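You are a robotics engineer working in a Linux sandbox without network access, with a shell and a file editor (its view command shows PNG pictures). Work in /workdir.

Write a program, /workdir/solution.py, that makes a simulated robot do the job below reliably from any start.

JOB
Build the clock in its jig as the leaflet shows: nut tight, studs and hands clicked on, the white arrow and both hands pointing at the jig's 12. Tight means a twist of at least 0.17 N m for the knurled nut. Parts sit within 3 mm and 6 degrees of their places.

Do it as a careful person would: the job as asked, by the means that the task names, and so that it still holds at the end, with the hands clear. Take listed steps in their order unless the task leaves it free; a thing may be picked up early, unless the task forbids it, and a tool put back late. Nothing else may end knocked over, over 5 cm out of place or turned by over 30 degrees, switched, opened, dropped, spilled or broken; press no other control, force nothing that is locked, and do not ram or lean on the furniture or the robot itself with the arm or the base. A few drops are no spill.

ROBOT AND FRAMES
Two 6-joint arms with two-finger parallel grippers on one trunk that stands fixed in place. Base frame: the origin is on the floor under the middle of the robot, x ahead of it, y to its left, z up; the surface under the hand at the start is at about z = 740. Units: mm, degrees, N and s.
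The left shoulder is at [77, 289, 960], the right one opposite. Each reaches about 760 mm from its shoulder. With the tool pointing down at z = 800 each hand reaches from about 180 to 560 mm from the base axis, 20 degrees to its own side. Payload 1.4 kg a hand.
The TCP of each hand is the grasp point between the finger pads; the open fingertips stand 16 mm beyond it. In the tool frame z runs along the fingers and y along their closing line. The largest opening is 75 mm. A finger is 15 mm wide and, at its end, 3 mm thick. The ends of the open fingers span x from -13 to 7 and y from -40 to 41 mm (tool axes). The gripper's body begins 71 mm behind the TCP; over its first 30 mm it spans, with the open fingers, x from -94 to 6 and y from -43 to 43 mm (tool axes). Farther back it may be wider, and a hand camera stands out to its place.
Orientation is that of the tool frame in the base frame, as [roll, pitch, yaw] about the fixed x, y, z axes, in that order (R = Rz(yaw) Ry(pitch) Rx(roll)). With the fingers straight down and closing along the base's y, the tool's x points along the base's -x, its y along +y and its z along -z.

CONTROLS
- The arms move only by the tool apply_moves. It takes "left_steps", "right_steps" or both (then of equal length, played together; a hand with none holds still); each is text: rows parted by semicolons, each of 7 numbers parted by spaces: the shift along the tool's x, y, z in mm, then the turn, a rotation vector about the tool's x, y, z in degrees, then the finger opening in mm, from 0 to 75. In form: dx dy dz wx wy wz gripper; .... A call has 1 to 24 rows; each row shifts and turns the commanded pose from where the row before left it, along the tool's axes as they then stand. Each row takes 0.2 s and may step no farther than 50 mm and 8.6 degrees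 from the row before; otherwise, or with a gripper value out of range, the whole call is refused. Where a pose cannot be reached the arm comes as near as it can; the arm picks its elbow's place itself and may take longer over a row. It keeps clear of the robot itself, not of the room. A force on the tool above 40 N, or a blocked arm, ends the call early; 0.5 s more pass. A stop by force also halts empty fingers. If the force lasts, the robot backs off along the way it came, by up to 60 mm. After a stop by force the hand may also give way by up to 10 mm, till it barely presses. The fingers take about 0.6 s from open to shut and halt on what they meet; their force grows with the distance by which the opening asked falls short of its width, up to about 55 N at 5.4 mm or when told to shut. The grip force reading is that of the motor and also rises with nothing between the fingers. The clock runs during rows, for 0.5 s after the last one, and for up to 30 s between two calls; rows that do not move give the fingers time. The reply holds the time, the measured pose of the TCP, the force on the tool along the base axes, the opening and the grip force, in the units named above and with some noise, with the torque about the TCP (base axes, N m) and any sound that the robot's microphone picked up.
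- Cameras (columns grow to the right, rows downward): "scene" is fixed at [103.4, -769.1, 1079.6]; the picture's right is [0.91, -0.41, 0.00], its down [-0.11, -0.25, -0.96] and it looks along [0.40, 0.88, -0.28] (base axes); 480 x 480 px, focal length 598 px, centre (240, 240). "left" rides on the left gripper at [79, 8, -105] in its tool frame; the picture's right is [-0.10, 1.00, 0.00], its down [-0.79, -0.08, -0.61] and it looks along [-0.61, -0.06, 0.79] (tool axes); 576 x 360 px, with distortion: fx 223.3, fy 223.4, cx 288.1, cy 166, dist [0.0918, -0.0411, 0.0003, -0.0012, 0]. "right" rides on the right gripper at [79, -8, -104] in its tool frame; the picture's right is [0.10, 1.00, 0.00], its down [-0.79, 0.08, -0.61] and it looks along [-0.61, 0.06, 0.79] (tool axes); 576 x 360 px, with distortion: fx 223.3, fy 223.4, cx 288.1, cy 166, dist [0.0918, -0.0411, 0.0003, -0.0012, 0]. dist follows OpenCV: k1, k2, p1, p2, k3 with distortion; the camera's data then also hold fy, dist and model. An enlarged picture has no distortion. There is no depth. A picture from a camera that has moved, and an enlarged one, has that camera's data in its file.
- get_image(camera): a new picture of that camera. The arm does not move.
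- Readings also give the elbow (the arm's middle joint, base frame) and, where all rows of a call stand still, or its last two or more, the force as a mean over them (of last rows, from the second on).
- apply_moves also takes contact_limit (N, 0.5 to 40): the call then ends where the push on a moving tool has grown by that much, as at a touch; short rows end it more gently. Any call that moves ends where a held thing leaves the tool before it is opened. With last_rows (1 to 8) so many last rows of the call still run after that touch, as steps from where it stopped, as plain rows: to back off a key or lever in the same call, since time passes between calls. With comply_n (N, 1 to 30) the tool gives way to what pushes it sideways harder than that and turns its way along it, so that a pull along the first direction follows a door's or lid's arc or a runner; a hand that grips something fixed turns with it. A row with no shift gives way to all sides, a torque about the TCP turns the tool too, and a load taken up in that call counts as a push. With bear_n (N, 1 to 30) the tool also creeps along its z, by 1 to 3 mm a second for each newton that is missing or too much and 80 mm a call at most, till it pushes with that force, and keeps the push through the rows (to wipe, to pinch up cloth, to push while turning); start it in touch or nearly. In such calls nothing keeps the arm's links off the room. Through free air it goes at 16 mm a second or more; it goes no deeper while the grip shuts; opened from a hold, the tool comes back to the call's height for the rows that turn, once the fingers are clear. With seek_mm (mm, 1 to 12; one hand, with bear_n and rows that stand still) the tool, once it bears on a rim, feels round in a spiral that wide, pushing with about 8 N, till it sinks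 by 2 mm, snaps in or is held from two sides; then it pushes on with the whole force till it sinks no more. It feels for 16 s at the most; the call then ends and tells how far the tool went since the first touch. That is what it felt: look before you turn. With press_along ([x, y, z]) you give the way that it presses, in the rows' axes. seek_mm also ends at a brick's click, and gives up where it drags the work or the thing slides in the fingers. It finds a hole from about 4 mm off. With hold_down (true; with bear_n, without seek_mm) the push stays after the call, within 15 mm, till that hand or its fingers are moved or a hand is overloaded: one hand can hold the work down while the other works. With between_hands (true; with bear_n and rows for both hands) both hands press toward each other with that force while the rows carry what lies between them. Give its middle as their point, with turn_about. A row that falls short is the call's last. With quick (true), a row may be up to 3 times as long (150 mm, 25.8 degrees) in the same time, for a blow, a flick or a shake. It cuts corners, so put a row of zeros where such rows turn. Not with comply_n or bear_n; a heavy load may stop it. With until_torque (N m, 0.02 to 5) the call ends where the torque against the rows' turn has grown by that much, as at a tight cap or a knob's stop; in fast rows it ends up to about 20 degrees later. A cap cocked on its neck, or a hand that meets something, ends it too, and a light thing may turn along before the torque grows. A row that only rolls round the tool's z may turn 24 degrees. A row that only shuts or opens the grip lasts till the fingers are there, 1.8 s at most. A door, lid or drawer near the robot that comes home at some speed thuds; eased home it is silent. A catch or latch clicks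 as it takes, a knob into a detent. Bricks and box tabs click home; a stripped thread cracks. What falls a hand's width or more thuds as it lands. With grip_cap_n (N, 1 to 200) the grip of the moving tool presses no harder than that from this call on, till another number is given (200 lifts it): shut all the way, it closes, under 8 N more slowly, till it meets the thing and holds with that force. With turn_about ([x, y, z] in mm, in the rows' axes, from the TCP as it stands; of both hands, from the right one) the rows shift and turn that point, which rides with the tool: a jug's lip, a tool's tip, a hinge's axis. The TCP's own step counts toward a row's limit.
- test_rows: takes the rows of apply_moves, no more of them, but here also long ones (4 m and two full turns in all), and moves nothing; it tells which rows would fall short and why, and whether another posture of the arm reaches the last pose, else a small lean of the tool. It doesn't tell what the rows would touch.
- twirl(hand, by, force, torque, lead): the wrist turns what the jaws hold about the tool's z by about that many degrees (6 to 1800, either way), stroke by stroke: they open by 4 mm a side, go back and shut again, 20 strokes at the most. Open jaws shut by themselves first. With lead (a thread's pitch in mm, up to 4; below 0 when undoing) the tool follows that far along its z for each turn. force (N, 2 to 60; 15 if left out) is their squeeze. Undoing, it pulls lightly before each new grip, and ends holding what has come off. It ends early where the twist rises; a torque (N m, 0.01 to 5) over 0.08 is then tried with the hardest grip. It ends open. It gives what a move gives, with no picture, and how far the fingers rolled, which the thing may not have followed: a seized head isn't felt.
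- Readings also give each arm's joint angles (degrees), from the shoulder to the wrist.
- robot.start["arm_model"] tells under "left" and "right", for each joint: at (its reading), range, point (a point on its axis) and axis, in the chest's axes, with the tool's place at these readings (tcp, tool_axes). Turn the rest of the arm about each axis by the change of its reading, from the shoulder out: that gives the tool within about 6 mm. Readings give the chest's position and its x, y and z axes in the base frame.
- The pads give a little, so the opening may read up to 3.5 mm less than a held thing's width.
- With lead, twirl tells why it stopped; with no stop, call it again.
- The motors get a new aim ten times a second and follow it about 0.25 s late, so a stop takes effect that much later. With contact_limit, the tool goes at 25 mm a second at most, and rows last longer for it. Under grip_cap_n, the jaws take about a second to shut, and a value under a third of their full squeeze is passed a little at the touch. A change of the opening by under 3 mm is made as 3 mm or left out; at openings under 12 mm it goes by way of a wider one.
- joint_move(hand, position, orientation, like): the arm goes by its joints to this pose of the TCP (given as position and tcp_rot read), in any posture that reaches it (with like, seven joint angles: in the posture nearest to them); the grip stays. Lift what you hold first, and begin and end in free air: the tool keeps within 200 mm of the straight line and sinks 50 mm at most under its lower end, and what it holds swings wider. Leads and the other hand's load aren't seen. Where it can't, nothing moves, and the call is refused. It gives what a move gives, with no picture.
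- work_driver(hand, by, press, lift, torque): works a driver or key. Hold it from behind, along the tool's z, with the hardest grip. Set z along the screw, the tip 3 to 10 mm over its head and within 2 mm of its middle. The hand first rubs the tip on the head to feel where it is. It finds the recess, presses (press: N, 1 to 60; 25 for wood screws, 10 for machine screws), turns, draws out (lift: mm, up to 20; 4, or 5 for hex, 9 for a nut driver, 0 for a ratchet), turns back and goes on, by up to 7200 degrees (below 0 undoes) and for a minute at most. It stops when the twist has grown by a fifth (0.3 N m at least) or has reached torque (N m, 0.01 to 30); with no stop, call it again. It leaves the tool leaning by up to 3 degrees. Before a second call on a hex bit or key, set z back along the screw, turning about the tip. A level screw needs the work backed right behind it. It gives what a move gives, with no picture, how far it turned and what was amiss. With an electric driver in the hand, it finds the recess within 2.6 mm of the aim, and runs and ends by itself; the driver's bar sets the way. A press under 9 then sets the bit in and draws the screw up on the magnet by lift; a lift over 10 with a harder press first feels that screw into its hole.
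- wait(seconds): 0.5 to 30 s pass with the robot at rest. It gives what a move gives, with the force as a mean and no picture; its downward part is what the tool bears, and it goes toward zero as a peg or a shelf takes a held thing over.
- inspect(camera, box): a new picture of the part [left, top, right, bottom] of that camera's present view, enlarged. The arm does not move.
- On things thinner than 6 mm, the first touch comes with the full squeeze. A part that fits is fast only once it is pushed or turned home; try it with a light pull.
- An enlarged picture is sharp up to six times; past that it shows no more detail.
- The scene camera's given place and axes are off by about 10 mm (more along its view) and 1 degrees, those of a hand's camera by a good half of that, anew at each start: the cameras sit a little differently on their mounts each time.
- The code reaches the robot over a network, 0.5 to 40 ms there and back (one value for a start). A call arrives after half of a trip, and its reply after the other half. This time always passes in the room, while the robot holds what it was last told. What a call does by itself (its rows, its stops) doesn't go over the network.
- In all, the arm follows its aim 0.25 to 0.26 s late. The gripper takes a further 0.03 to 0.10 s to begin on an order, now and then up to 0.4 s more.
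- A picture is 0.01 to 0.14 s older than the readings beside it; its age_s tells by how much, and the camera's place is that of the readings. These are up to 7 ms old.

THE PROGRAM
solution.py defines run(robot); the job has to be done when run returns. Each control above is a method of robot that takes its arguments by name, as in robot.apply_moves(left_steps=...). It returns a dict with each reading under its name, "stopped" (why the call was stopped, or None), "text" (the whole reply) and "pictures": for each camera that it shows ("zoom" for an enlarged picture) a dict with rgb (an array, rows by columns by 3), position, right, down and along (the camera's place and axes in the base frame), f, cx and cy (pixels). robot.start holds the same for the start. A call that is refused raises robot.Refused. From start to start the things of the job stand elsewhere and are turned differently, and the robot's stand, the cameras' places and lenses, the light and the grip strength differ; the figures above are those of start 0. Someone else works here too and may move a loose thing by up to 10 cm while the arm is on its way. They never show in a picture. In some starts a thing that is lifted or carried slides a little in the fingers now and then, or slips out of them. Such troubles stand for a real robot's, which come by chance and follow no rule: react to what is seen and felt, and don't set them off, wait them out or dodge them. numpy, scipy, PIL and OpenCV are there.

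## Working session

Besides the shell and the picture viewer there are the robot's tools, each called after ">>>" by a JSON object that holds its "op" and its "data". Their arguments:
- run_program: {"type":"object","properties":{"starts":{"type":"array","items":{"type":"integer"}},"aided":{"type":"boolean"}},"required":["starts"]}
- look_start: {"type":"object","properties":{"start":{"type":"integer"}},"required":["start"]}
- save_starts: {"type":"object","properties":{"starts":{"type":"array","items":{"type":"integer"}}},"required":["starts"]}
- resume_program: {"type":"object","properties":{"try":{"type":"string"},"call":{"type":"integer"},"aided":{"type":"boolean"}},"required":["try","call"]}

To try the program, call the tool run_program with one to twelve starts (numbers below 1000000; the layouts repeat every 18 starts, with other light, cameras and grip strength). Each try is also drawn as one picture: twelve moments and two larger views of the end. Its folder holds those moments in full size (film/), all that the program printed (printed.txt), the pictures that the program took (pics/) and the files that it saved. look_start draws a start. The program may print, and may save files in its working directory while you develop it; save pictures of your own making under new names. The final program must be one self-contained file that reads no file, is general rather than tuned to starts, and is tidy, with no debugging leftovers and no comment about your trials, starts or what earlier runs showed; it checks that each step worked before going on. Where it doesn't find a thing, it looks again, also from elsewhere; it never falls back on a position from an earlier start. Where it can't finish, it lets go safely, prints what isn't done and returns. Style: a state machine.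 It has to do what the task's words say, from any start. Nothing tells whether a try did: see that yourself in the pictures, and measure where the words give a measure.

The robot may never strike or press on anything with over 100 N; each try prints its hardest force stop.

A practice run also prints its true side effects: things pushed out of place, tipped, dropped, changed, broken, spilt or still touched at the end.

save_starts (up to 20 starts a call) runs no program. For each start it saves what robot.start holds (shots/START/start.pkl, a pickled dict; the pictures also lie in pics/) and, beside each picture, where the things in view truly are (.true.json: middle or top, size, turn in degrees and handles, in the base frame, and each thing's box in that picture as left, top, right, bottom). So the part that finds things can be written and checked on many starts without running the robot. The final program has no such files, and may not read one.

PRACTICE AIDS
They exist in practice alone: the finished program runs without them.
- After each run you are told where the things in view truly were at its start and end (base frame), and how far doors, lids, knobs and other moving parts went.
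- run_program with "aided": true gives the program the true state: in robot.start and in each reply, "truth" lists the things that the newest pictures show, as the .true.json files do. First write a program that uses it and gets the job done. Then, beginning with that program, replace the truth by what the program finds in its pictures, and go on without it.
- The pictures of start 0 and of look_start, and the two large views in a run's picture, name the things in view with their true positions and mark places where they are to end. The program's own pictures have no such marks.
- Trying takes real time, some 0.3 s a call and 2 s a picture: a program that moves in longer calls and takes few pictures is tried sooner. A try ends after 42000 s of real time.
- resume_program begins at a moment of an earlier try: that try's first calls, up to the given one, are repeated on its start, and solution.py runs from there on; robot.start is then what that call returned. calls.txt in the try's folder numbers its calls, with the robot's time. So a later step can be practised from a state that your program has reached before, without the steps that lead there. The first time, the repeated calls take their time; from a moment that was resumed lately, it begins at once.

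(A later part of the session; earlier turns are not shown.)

View /workdir/view/a.png

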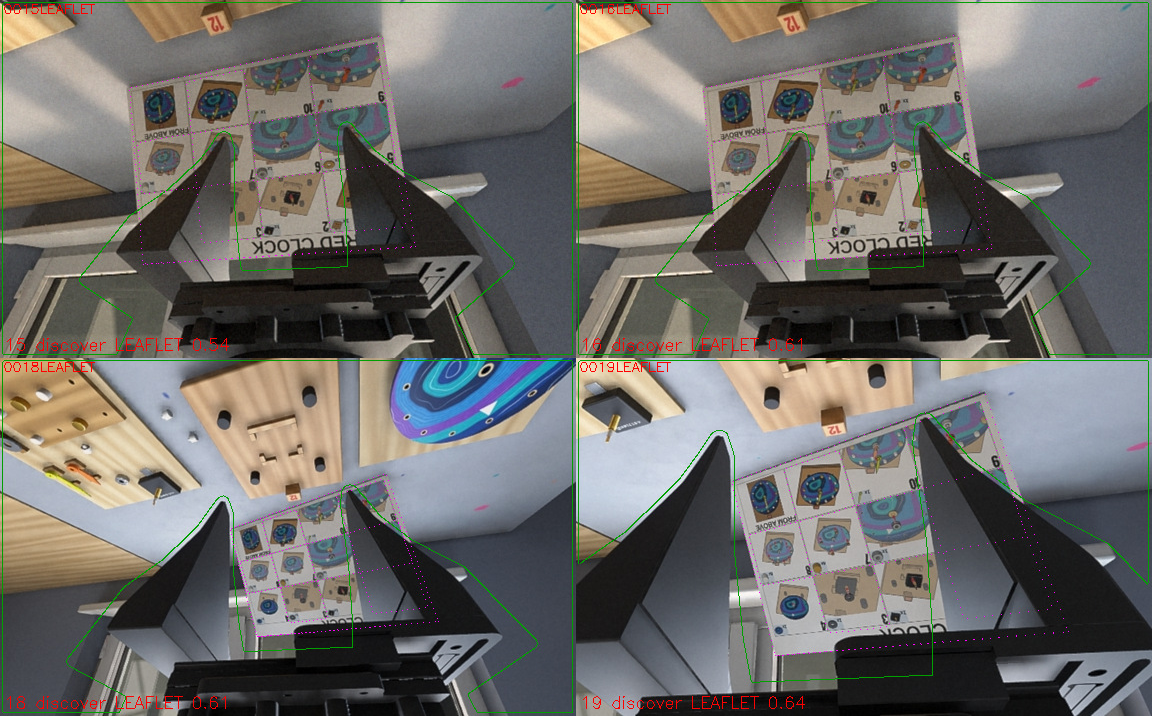

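```bash
cd /workdir; ls; wc -l src/*.py
```

```text
__pycache__
build.sh
exp
mont.py
pics
runs
shots
solution.py
src
start0
view
  198 src/arm.py
   54 src/calib.py
  145 src/cell.py
   61 src/dev.py
  105 src/geo.py
   54 src/kin.py
   85 src/models.py
   96 src/solid.py
  158 src/vision.py
  956 total
```

```bash
cd /workdir; cat src/geo.py src/solid.py src/models.py
```

```text
"""Builds the poured clock in its jig with two soft arms and their hand cameras.

Lengths are in mm, angles in degrees, forces in N. A pose is a 4 x 4 matrix in the base frame.
"""
import collections
import functools
import itertools
import math

import cv2
import numpy as np
from scipy.spatial import ConvexHull
from scipy.spatial.transform import Rotation


class Trouble(Exception):
    """A step did not work; the state machine looks again and retries it."""


# ---------------------------------------------------------------- geometry

UP = np.array([0.0, 0.0, 1.0])
SAME = np.eye(4)


def shift(x=0.0, y=0.0, z=0.0):
    pose = SAME.copy()
    pose[:3, 3] = x, y, z
    return pose


def _turn(angle, i, j):
    pose = SAME.copy()
    pose[i, i] = pose[j, j] = math.cos(math.radians(angle))
    pose[j, i] = math.sin(math.radians(angle))
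    pose[i, j] = -pose[j, i]
    return pose


def rx(angle):
    return _turn(angle, 1, 2)


def ry(angle):
    return _turn(angle, 2, 0)


def rz(angle):
    return _turn(angle, 0, 1)


def inverse(pose):
    out = SAME.copy()
    out[:3, :3] = pose[:3, :3].T
    out[:3, 3] = -pose[:3, 3] @ pose[:3, :3]
    return out


def apply(pose, points):
    return np.asarray(points, float) @ pose[:3, :3].T + pose[:3, 3]


def from_step(step):
    """The pose that shifts by step[:3] and turns by the rotation vector step[3:]."""
    pose = shift(*step[:3])
    pose[:3, :3] = cv2.Rodrigues(np.radians(np.asarray(step[3:], float)))[0]
    return pose


def to_step(pose):
    return np.r_[pose[:3, 3], np.degrees(cv2.Rodrigues(pose[:3, :3])[0][:, 0])]


def unit(vectors):
    vectors = np.asarray(vectors, float)
    return vectors / (np.linalg.norm(vectors, axis=-1, keepdims=True) + 1e-12)


def wrap(angle, period=360.0):
    return (angle + period / 2) % period - period / 2


def bearing(vector):
    return np.degrees(np.arctan2(vector[1], vector[0]))


def yaw_of(pose):
    return bearing(pose[:, 0])


def lean_of(pose):
    return np.degrees(np.arccos(np.clip(pose[2, 2], -1, 1)))


def at(pose):
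    return pose[:3, 3].copy()


def apart(a, b):
    """Level distance between two points."""
    return np.hypot(a[0] - b[0], a[1] - b[1])


def raised(pose, height):
    return shift(z=height) @ pose


# ---------------------------------------------------------------- shapes

def circle(radius, z, x=0.0, y=0.0, corners=40):
    angles = np.linspace(0, 2 * np.pi, corners, endpoint=False)
    return np.c_[x + radius * np.cos(angles), y + radius * np.sin(angles), np.full(corners, z)]


def polygon(corners, z):
    return np.c_[np.array(corners, float), np.full(len(corners), z)]


class Solid:
    """A convex body between two matching loops of corners, both counter-clockwise."""

    def __init__(self, lower, upper, smooth=False):
        self.lower, self.upper, self.smooth = lower, upper, smooth
        self.corners = np.vstack([lower, upper])
        self.planes = np.unique(ConvexHull(self.corners).equations.round(6), axis=0)

    def edges(self):
        """Each edge as: its ends, the normals of its two faces, whether it shows only in outline."""
        ahead = np.roll(self.lower, -1, axis=0), np.roll(self.upper, -1, axis=0)
        sides = unit(np.cross(ahead[0] - self.lower, self.upper - self.lower))
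        for i, side in enumerate(sides):
            yield self.lower[i], ahead[0][i], side, -UP, False
            yield self.upper[i], ahead[1][i], side, UP, False
            yield self.lower[i], self.upper[i], side, sides[i - 1], self.smooth

    def hides(self, points, eye):
        start = points @ self.planes[:, :3].T + self.planes[:, 3] + 0.02
        slope = (eye - points) @ self.planes[:, :3].T
        cut = -start / np.where(slope == 0, 1e-9, slope)
        enters = np.where(slope < 0, cut, 0).max(axis=1)
        return enters < np.where(slope >= 0, cut, 1).min(axis=1)

    def distance(self, points):
        """A lower bound of each point's distance; below zero inside."""
        return (points @ self.planes[:, :3].T + self.planes[:, 3]).max(axis=1)


def cylinder(radius, foot, top, x=0.0, y=0.0, corners=40):
    return Solid(circle(radius, foot, x, y, corners), circle(radius, top, x, y, corners), True)


def prism(corners, foot, top):
    return Solid(polygon(corners, foot), polygon(corners, top))


def oblong(x0, x1, y0, y1):
    (x0, x1), (y0, y1) = sorted((x0, x1)), sorted((y0, y1))
    return [(x0, y0), (x1, y0), (x1, y1), (x0, y1)]


def block(x0, x1, y0, y1, foot, top):
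    return prism(oblong(x0, x1, y0, y1), foot, top)


class Shape:
    """Solids and marks on them (the loops of holes and print), sampled along their edges."""

    def __init__(self, solids, marks=(), spacing=1.0):
        self.solids = solids
        self.corners = np.vstack([solid.corners for solid in solids] + list(marks))
        self.middle = (self.corners.min(axis=0) + self.corners.max(axis=0)) / 2
        self.radius = np.linalg.norm(self.corners - self.middle, axis=1).max()
        edges = [edge for solid in solids for edge in solid.edges()]
        for loop in marks:
            edges += [(a, b, UP, -UP, False) for a, b in zip(loop, np.roll(loop, -1, axis=0))]
        samples = []
        for a, b, first, second, smooth in edges:
            count = max(1, round(np.linalg.norm(b - a) / spacing))
            samples += [[*(a + (b - a) * (i + 0.5) / count), *unit(b - a), *first, *second, smooth]
                        for i in range(count)]
        self.samples = np.array(samples)
        cloud = np.vstack([self.corners, self.samples[:, :3]])
        self.cloud = cloud[np.unique(np.round(cloud / 3), axis=0, return_index=True)[1]]

    def outline(self, eye):
        """The edge points that show from the eye, and their directions."""
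        points, along, first, second, smooth = np.split(self.samples, [3, 6, 9, 12], axis=1)
        faces = [(normal * (eye - points)).sum(axis=1) > 0 for normal in (first, second)]
        shows = (faces[0] != faces[1]) | (faces[0] & (smooth[:, 0] == 0))
        points, along = points[shows], along[shows]
        shows = ~self.hides(points, eye)
        return points[shows], along[shows]

    def hides(self, points, eye):
        hidden = np.zeros(len(points), bool)
        for solid in self.solids:
            hidden |= solid.hides(points, eye)
        return hidden

    def distance(self, points):
        return np.min([solid.distance(points) for solid in self.solids], axis=0)


# ---------------------------------------------------------------- the things of the job
# Each shape stands on z = 0; its x axis points at its 12, where it has one.

TABLE = 740.0
BOTH = (1, -1)

BOARD_TOP, RACK_TOP = 9.0, 17.0
RACK_HOLES = [shift(x, y, RACK_TOP) for x in (-44, 0, 44) for y in (-66, -22, 22, 66)]
TRAY = Shape(
    [block(-72, 228, -161.7, 98, 0, BOARD_TOP), block(-60, 60, -84, 84, BOARD_TOP, RACK_TOP)]
    + [block(x - 20, x + 20, -128, -116, BOARD_TOP, RACK_TOP) for x in (-27, 38)]
    + [block(x - half, x + half, y - 11.5, y + 11.5, BOARD_TOP, RACK_TOP)
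       for x, y, half in ((104, -77, 11), (104, -129.5, 11), (138.3, -77, 3.5), (143.6, -129.5, 3.5))],
    [apply(hole, circle(2.9, 0, corners=12)) for hole in RACK_HOLES], spacing=5)

PLATE_TOP, NEST_TOP, POST_TOP = 20.0, 29.0, 40.0
JIG = Shape(
    [block(-110, 130, -100, 100, 0, PLATE_TOP), block(107.5, 129.5, -14, 14, PLATE_TOP, 47),
     block(-37, -29, -37, 37, PLATE_TOP, NEST_TOP)]
    + [block(29, 37, 11.5 * b, 37 * b, PLATE_TOP, NEST_TOP) for b in BOTH]
    + [block(16.5 * a, 29 * a, 29 * b, 37 * b, PLATE_TOP, NEST_TOP) for a in BOTH for b in BOTH]
    + [cylinder(9, PLATE_TOP, POST_TOP, 60.8 * a, 60.8 * b, 20) for a in BOTH for b in BOTH],
    spacing=4)

STAND_TOP, FACE_TOP = 39.0, 6.0
FACE_HOLES = [rz(-30 * hour) @ shift(84, 0, FACE_TOP) for hour in range(12)]
ARROW = polygon([(55, -9), (73.5, 0), (55, 9)], FACE_TOP)
FACE = Shape(
    [cylinder(100, 0, FACE_TOP, corners=96)],
    [ARROW, circle(4.35, FACE_TOP, corners=20), circle(7, FACE_TOP, corners=24)]
    + [apply(hole, circle(r, 0, corners=12)) for hole in FACE_HOLES for r in (2.75, 4.3)], spacing=4)

LEAFLET = Shape(
    [Solid(polygon(oblong(0, 150, -210, 210), 0), polygon(oblong(146, 150, -210, 210), 263))],
    [apply(shift(-0.5) @ ry(29), [(0, y, z) for y, z in oblong(*panel)])
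     for panel in ((-101, 0, 10, 274), (101, 202, 10, 274), (-202, 202, 98, 186))], spacing=10)

CASE_TOP, THREAD_TOP, PIPE_TOP, PIN_TOP = 16.0, 39.0, 47.7, 56.0
SHAFT = [cylinder(4, CASE_TOP, THREAD_TOP), cylinder(2.75, THREAD_TOP, PIPE_TOP, corners=24),
         cylinder(1.55, PIPE_TOP, PIN_TOP, corners=16)]
MOVEMENT = Shape([block(-28, 28, -28, 28, 0, CASE_TOP), block(28, 44, -8.5, 8.5, 1, 2)] + SHAFT)


def ring(radius, bore, height, *more):
    return Shape([cylinder(radius, 0, height, corners=48), *more], [circle(bore, height, corners=32)], 0.8)


def stud(radius):
    return Shape([cylinder(radius, 0, 10), cylinder(2.5, -PEG, 0, corners=20)], spacing=0.8)


def clock_hand(bore, length, waist):
    blade = [(5, -4), (0.6 * length, -waist), (length, 0), (0.6 * length, waist), (5, 4)]
    return ring(7.5, bore, 8, prism(blade, 0, 2.5))


PEG = 5.0
GASKET, WASHER, NUT = ring(14, 4.35, 4), ring(12, 4.3, 2), ring(10.7, 4.3, 10)
QUARTER_STUD, HOUR_STUD = stud(8), stud(6)
HOUR_HAND, MINUTE_HAND = clock_hand(2.95, 50, 6.5), clock_hand(1.8, 72.5, 4.5)

PLATFORM = Shape([block(-150, 160, -440, 440, 800, 860)])

# A finger's sections in the tool frame: z, least x, and the inner and outer side from its pad.
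FINGER = [(16, -4, 0, 2.9), (4.6, -13.7, 0, 4.9), (-11.5, -29.5, 0.9, 7.7), (-32, -58, 0.5, 16.2),
          (-46, -95, 1, 27), (-71, -95, 1, 30)]
HOUSING = [block(-94, 6, -43, 43, -101, -71), cylinder(34, -200, -101, -44, corners=12),
           block(72, 104, -24, 24, -132, -100)]
OPEN = 75.0
OPEN_FINGERS = Shape([], [np.array([(7, side * (OPEN / 2 + outer), z) for z, _, _, outer in FINGER[3::-1]]
                                   + [(7, side * OPEN / 2, 16)]
                                   + [(x, side * (OPEN / 2 + inner), z) for z, x, inner, _ in FINGER[:4]])
                          for side in BOTH])


@functools.lru_cache(maxsize=None)
def gripper(gap):
    solids = []
    for side in BOTH:
        loops = [polygon(oblong(x, 7, side * (gap / 2 + inner), side * (gap / 2 + outer)), z)
                 for z, x, inner, outer in FINGER]
        solids += [Solid(lower, upper) for upper, lower in zip(loops, loops[1:])]
    return Shape(solids + HOUSING, spacing=8)
```

```bash
cd /workdir; cat src/vision.py src/arm.py
```

```text
# ---------------------------------------------------------------- pictures

def camera_pose(picture):
    pose = shift(*picture['position'])
    axes = np.c_[picture['right'], picture['down'], picture['along']]
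    pose[:3, :3] = Rotation.from_matrix(axes).as_matrix()
    return pose


class View:
    """An enlarged picture of a hand camera, with the place that it was taken from."""

    BINS = 8

    def __init__(self, arm, picture):
        self.arm, self.joints = arm, arm.joints
        self.eye, self.tool = arm.camera(), arm.pose()
        self.focal, self.centre = picture['f'], np.array([picture['cx'], picture['cy']]) - 0.5
        lab = cv2.cvtColor(picture['rgb'].astype(np.float32) / 255, cv2.COLOR_RGB2Lab)
        self.lab = cv2.GaussianBlur(lab, (0, 0), 0.9)
        self.size = np.array(lab.shape[1::-1])
        steps = self.lab[::4, 2::4] - self.lab[::4, :-2:4]
        self.grain = 1.0 + 1.5 * np.median(np.linalg.norm(steps, axis=2))
        self.clear = np.pad(np.ones(self.size[::-1] - 6, np.uint8), 3)

    def cover(self, shape, pose, margin):
        """Marks the pixels that this shape hides."""
        for solid in shape.solids:
            corners = apply(pose, solid.corners)
            if self.depth(corners).min() > 15:
                hull = cv2.convexHull(self.project(corners).round().astype(np.int32))
                cv2.fillConvexPoly(self.clear, hull, 0)
                cv2.polylines(self.clear, [hull], True, 0, 2 * round(margin) + 1)

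    def depth(self, points):
        return (points - at(self.eye)) @ self.eye[:3, 2]

    def scale(self, point):
        """Pixels for each mm at this point."""
        return self.focal / max(self.depth(point), 10)

    def project(self, points):
        local = (points - at(self.eye)) @ self.eye[:3, :3]
        return local[..., :2] / np.maximum(local[..., 2:], 1) * self.focal + self.centre

    def ground(self, pixels, height):
        """Where the rays of these pixels meet the level plane at this height."""
        flat = (np.asarray(pixels, float) - self.centre) / self.focal
        rays = flat @ self.eye[:3, :2].T + self.eye[:3, 2]
        return at(self.eye) + rays * (height - self.eye[2, 3]) / np.minimum(rays[..., 2:], -1e-3)

    def index(self, pixels):
        whole = np.clip(np.round(pixels), 0, self.size - 1).astype(int)
        return whole[..., 1], whole[..., 0]

    def shows(self, points):
        return self.clear[self.index(self.project(points))] > 0

    def contour(self, points, along):
        """The pixels of these edge points, and the edges' normals in the picture."""
        pixels = self.project(points)
        return pixels, unit(self.project(points + 0.1 * along) - pixels)[..., ::-1] * [1, -1]

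    def outline(self, shape, pose):
        points, along = shape.outline(apply(inverse(pose), at(self.eye)))
        return apply(pose, points), along @ pose[:3, :3].T

    def nearest_edges(self, pixels, normals, reach):
        """How far along each normal the likeliest edge lies, and how plain it is (0 to 1)."""
        offsets = np.arange(-round(reach) - 1, round(reach) + 1.1, 0.5)
        spots = (pixels[:, None] + offsets[:, None] * normals[:, None]).astype(np.float32)
        colours = cv2.remap(self.lab, spots[..., 0], spots[..., 1], cv2.INTER_CUBIC,
                            borderMode=cv2.BORDER_REPLICATE)
        slope = np.linalg.norm(colours[:, 2:] - colours[:, :-2], axis=2)
        before, here, after, offsets = slope[:, :-2], slope[:, 1:-1], slope[:, 2:], offsets[2:-2]
        peaks = (here >= before) & (here > after) & (self.clear[self.index(spots[:, 2:-2])] > 0)
        merit = peaks * here / (here + 2 * self.grain) * np.exp(-(offsets / reach) ** 2)
        best = np.arange(len(pixels)), merit.argmax(axis=1)
        before, here, after = before[best], here[best], after[best]
        fine = 0.25 * np.clip((before - after) / (before - 2 * here + after - 1e-9), -1, 1)
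        return offsets[best[1]] + fine, peaks[best] * here ** 2 / (here ** 2 + self.grain ** 2)

    def edge_maps(self, slack):
        """For each direction of the normal: how plain an edge lies within slack pixels."""
        dx, dy = (cv2.Sobel(self.lab, -1, *order, scale=1 / 8) for order in ((1, 0), (0, 1)))
        xx, xy, yy = (np.einsum('ijk,ijk->ij', a, b) for a, b in ((dx, dx), (dx, dy), (dy, dy)))
        power = xx + yy + 1e-6
        plain = self.clear * power / (power + np.float32(1.5 * self.grain) ** 2)
        width = 2 * round(slack) + 1
        maps = []
        for angle in np.arange(self.BINS, dtype=np.float32) * np.pi / self.BINS:
            c, s = np.cos(angle), np.sin(angle)
            share = (c * c * xx + 2 * c * s * xy + s * s * yy) / power
            spread = cv2.dilate(plain * np.maximum(4 * share - 3, 0), np.ones((width, width)))
            maps.append(cv2.blur(spread, (width, width)))
        return np.where(self.clear > 0, maps, 0.3)


Match = collections.namedtuple('Match', 'score pose seen information')


def scan(view, guesses, radius, step, keep=3, axes=np.eye(3)):
    """Slides each (shape, pose) over a disc; returns the few that lie best on the picture's edges."""
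    line = np.arange(-round(radius / step), round(radius / step) + 1) * step
    shifts = np.array([(x, y) for x in line for y in line if np.hypot(x, y) <= radius + step / 2])
    shifts = shifts @ axes[:3, :2].T
    maps = view.edge_maps(0.6 * step * view.scale(at(guesses[0][1])))
    found = []
    for shape, pose in guesses:
        points, along = view.outline(shape, pose)
        some = np.linspace(0, len(points) - 1, min(len(points), 90)).astype(int)
        pixels, normals = view.contour(points[some] + shifts[:, None], along[some])
        bins = np.round(np.arctan2(normals[..., 1], normals[..., 0]) * view.BINS / np.pi).astype(int)
        scores = maps[(bins % view.BINS, *view.index(pixels))].mean(axis=1)
        for _ in range(keep):
            best = scores.argmax()
            found.append((scores[best], shape, shift(*shifts[best]) @ pose))
            scores = scores * (np.linalg.norm(shifts - shifts[best], axis=1) > 2.5 * step)
    return [entry[1:] for entry in sorted(found, key=lambda entry: -entry[0])[:keep]]


def fit(views, shape, guess, spread, reaches=(6, 4, 3, 2, 2), axes=np.eye(4)):
    """Draws the shape's outline onto the edges in the views.

    spread: how far the guess may be off, as shifts along and turns about the given axes.
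    """
    frame = axes.copy()
    frame[:3, 3] = at(guess)
    seat, step, prior = inverse(frame) @ guess, np.zeros(6), np.diag(1 / np.square(spread))
    outlines = [shape.outline(apply(inverse(guess), at(view.eye))) for view in views]
    for reach in reaches:
        pose = frame @ from_step(step) @ seat
        information, pull, support = np.zeros((6, 6)), -prior @ step, []
        for view, (points, along) in zip(views, outlines):
            points = apply(pose, points)
            shown = view.shows(points)
            if not shown.any():
                continue
            points = points[shown]
            pixels, normals = view.contour(points, along[shown] @ pose[:3, :3].T)
            offsets, plain = view.nearest_edges(pixels, normals, reach)
            inward = -((pixels - view.centre) * normals).sum(axis=1)
            rates = np.c_[view.focal * normals, inward] @ view.eye[:3, :3].T / view.depth(points)[:, None]
            turns = np.radians(np.cross(points - at(pose), rates))
            rates = np.c_[rates @ frame[:3, :3], turns @ frame[:3, :3]]
            weights = plain / (1 + (2.5 * offsets / reach) ** 2) ** 2 / reach ** 2
            information += rates.T @ (rates * weights[:, None])
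            pull += rates.T @ (offsets * weights)
            support += list(plain * np.exp(-(offsets / 1.5) ** 2))
        step += np.linalg.solve(information + prior, pull)
    seen = len(support) / max(1, sum(len(points) for points, _ in outlines))
    return Match(sum(support) / (len(support) + 3), frame @ from_step(step) @ seat, seen, information)


def best_of(matches):
    return max(matches, key=lambda match: match.score * min(1.0, 0.4 + match.seen))


# ---------------------------------------------------------------- arms

JOINT_RANGE = np.array([[-140, -80, 20, -86, -86, -116], [140, 112, 170, 86, 86, 116]], float)
STIFFNESS = np.radians([80, 80, 80, 15, 10, 10])            # N m for each degree off the aim
FRICTION = np.array([0.3, 0.9, 0.5, 0.75, 0.5, 0.5])        # degrees by which a joint trails its aim
DITHER = np.array([0.7, 1.4, 1.0, 1.6, 1.3, 1.3])           # a swing that frees each joint
FLEX = np.array([0, 0.04, 0.08, 0.3, 0.6, 0])               # degrees of sag for each N m
PLAY = np.array([0, 0, 0, 0.12, 0.07, 0])
TOOL = shift(44, 0, 166.3)
# How far a reading may be off: joint offsets, the camera's mount, the shift and lean of the foot.
ERROR_SPREAD = np.array([1, 1, 1, 3, 3, 3, 5, 5, 5, 0.6, 0.6, 0.6, 8, 8, 8, 0.6, 1])


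def links(joints):
    """The frames of the six joints and of the tool, from the arm's foot."""
    a, b, c, d, e, f = joints
    steps = [rz(a), shift(20) @ ry(b), shift(z=264) @ ry(c), shift(-60, 0, 245) @ ry(d),
             shift(z=74) @ rx(e), rz(f), TOOL]
    return np.array(list(itertools.accumulate(steps, np.matmul)))


def joint_axes(frames):
    return frames[range(6), :3, [2, 1, 1, 1, 0, 2]]


def joints_for(tool):
    """The joints that bring the tool to this pose, or as near as the stretched arm gets."""
    wrist = apply(tool, -at(TOOL))
    swing = bearing(wrist)
    turned = rz(-swing) @ tool
    pitch = np.degrees(np.arctan2(turned[0, 2], turned[2, 2])) % 360
    rest = ry(-pitch) @ turned
    ahead = np.hypot(*wrist[:2]) - 20 - 74 * np.sin(np.radians(pitch))
    above = wrist[2] - 74 * np.cos(np.radians(pitch))
    upper, fore = 264, np.hypot(60, 245)
    bend = np.arccos(np.clip((ahead ** 2 + above ** 2 - upper ** 2 - fore ** 2) / (2 * upper * fore), -1, 1))
    shoulder = bearing([above, ahead]) - bearing([upper + fore * np.cos(bend), fore * np.sin(bend)])
    elbow = np.degrees(bend) + bearing([245, 60])
    return np.array([swing, shoulder, elbow, pitch - shoulder - elbow,
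                     bearing([rest[2, 2], -rest[1, 2]]), bearing([rest[0, 0], -rest[0, 1]])])


def sag(joints):
    """How far the arm's own weight bends each joint beyond its motor."""
    frames = links(joints)
    places = frames[:, :3, 3]
    masses = np.array([0, 1.4, 1.0, 0.45, 1.1, 0])[:, None]
    middles = (places[:-1] + places[1:]) / 2
    middles[3:5] = places[3:5] + [[50], [70]] * frames[3:5, :3, 2]
    beyond = np.cumsum(np.c_[masses * middles, masses][::-1], axis=0)[::-1]
    levers, axes = beyond[:, :3] - beyond[:, 3:] * places[:6], joint_axes(frames)
    torques = 9.81e-3 * (levers[:, 0] * axes[:, 1] - levers[:, 1] * axes[:, 0])
    return FLEX * torques + PLAY * np.tanh(torques / 0.05)


def room(joints):
    """Degrees left to the nearest end of a joint."""
    return min((joints - JOINT_RANGE[0]).min(), (JOINT_RANGE[1] - joints).min())


class Arm:
    """One arm: its readings, the aim of its motors, and the errors found in its readings."""

    def __init__(self, robot, side):
        self.robot, self.side = robot, side
        self.outward = 1 if side == 'left' else -1
        self.foot = shift(60, 300 * self.outward, 960)
        self.errors = np.zeros(len(ERROR_SPREAD))
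        self.take(robot.start)
        self.aim, self.opening, self.bias = self.joints, OPEN, np.zeros(3)
        self.lens = robot.start['pictures'][side]
        self.mount = inverse(self.as_read(self.joints)) @ camera_pose(self.lens)

    def take(self, reply):
        pose = shift(*reply[self.side + '_position'])
        pose[:3, :3] = Rotation.from_euler('xyz', reply[self.side + '_tcp_rot'], degrees=True).as_matrix()
        self.joints = joints_for(inverse(self.foot) @ pose)
        self.gap = reply[self.side + '_finger_gap']
        self.force = np.array(reply.get(self.side + '_mean force', reply[self.side + '_wrist_force']))
        self.torque = np.array(reply[self.side + '_wrist_torque'])
        self.text = reply.get('text', '')

    def as_read(self, joints):
        return self.foot @ links(joints)[-1]

    def true_foot(self):
        return self.foot @ from_step([*self.errors[12:], 0])

    def true_mount(self):
        return self.mount @ from_step(self.errors[6:12])

    def pose(self, joints=None):
        """Where the tool truly is at these readings."""
        joints = self.joints if joints is None else joints
        return self.true_foot() @ links(joints + self.errors[:6] + sag(joints))[-1]

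    def camera(self, joints=None):
        return self.pose(joints) @ self.true_mount()

    def solve(self, pose, rough=False):
        """The readings at which the tool truly has this pose."""
        joints = joints_for(inverse(self.true_foot()) @ pose) - self.errors[:6]
        return joints if rough else joints - sag(joints)

    def look(self, point=None, width=None, masked=True):
        """A picture of about that many mm round the point; without a point, the whole view."""
        size = np.array(self.lens['rgb'].shape[1::-1], float)
        middle = half = size / 2
        if point is not None:
            local = apply(inverse(self.camera()), point)
            flat = local[:2] / max(local[2], 10)
            square = min(flat @ flat, 1.5)
            flat *= 1 + self.lens['dist'][0] * square + self.lens['dist'][1] * square ** 2
            half = size / 2 * np.clip(self.lens['f'] * width / max(local[2], 10) / size[1], 1 / 6, 1)
            middle = np.clip(self.lens['f'] * flat + [self.lens['cx'], self.lens['cy']], half, size - half)
        box = [round(float(edge)) for edge in (*(middle - half), *(middle + half))]
        picture = self.robot.inspect(camera=self.side, box=box)['pictures']['zoom']
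        self.joints = joints_for(inverse(self.foot) @ camera_pose(picture) @ inverse(self.mount))
        view = View(self, picture)
        if masked:
            view.cover(gripper(round(self.gap)), view.tool, 2 + view.focal / 300)
        return view

    def rows(self, path):
        """The rows that take the aim through these joints."""
        rows, start = [], self.aim
        for end in path:
            for count in itertools.count(1 + int(np.abs(end - start).max() / 8)):
                poses = [self.as_read(joints) for joints in np.linspace(start, end, count + 1)]
                steps = np.array([to_step(inverse(a) @ b) for a, b in zip(poses, poses[1:])])
                if (np.linalg.norm(steps.reshape(-1, 2, 3), axis=2) < [40, 8]).all():
                    break
            rows += [' '.join(f'{value:.4f}' for value in (*step, self.opening)) for step in steps]
            start = end
        return rows

    def send(self, path, **options):
        rows = self.rows(path)
        for first in range(0, len(rows), 24):
            steps = {self.side + '_steps': '; '.join(rows[first:first + 24])}
            reply = self.robot.apply_moves(**steps, **options)
            self.take(reply)
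            if reply['stopped']:
                self.anchor()
                raise Trouble(f"the {self.side} arm was stopped: {reply['stopped']}")
        self.aim = np.array(path[-1])

    def anchor(self):
        """Sets the aim of the motors to where the arm is, so that it is known again."""
        self.aim = self.joints
        pose = self.as_read(self.aim)
        angles = Rotation.from_matrix(pose[:3, :3]).as_euler('xyz', degrees=True)
        try:
            self.take(self.robot.joint_move(hand=self.side, position=at(pose).tolist(), orientation=angles.tolist()))
        except self.robot.Refused:
            pass

    def jacobian(self, joints):
        """The shift of the fingertips for each degree of each joint."""
        frames = links(joints + self.errors[:6])
        return np.radians(np.cross(joint_axes(frames), apply(frames[-1], [0, 0, 16]) - frames[:6, :3, 3]))

    def lean(self, joints, force):
        """How far the aim must lie beyond the joints for the fingertips to push with this force."""
        return self.jacobian(joints) @ force / 1000 / STIFFNESS

    def swing(self, joints):
        """A swing of all joints beyond their friction that hardly moves the fingertips."""
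        signs = np.array([(1, *rest) for rest in itertools.product(BOTH, repeat=5)])
        shifts = signs * (DITHER - FRICTION) @ self.jacobian(joints)
        return DITHER * signs[np.linalg.norm(shifts, axis=1).argmin()]

    def set_opening(self, opening, **options):
        self.opening = float(np.clip(opening, 0, OPEN))
        self.send([self.aim] * 3, **options)

    def travel(self, pose, floor):
        """Goes to the pose; on the way no part of the gripper is below the floor."""
        goal = self.solve(pose)
        corners = gripper(OPEN).corners
        path = []
        for joints in np.linspace(self.aim, goal, 2 + int(np.abs(goal - self.aim).max() / 6)):
            between = self.pose(joints)
            short = floor - apply(between, corners)[:, 2].min()
            path.append(self.solve(raised(between, short)) if short > 0 else joints)
        self.bias = np.zeros(3)
        self.send(list(np.clip(path, *JOINT_RANGE)) + [goal, goal])

    def settle(self, pose, swings=8):
        """Goes straight to a near pose in fading swings, which leave each joint amid its friction."""
        start, goal = self.joints, self.solve(shift(*self.bias) @ pose)
        lead = int(np.linalg.norm(at(pose) - at(self.pose())) / 6)
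        swing = self.swing(goal)
        self.send([start + (goal - start) * min(1, (i + lead + 1) / (lead + 1))
                   + swing * (-1) ** i * min(1, 1 - i / swings) for i in range(-lead, swings + 1)])
        self.bias += 0.6 * np.clip(at(pose) - at(self.pose()), -4, 4)
```

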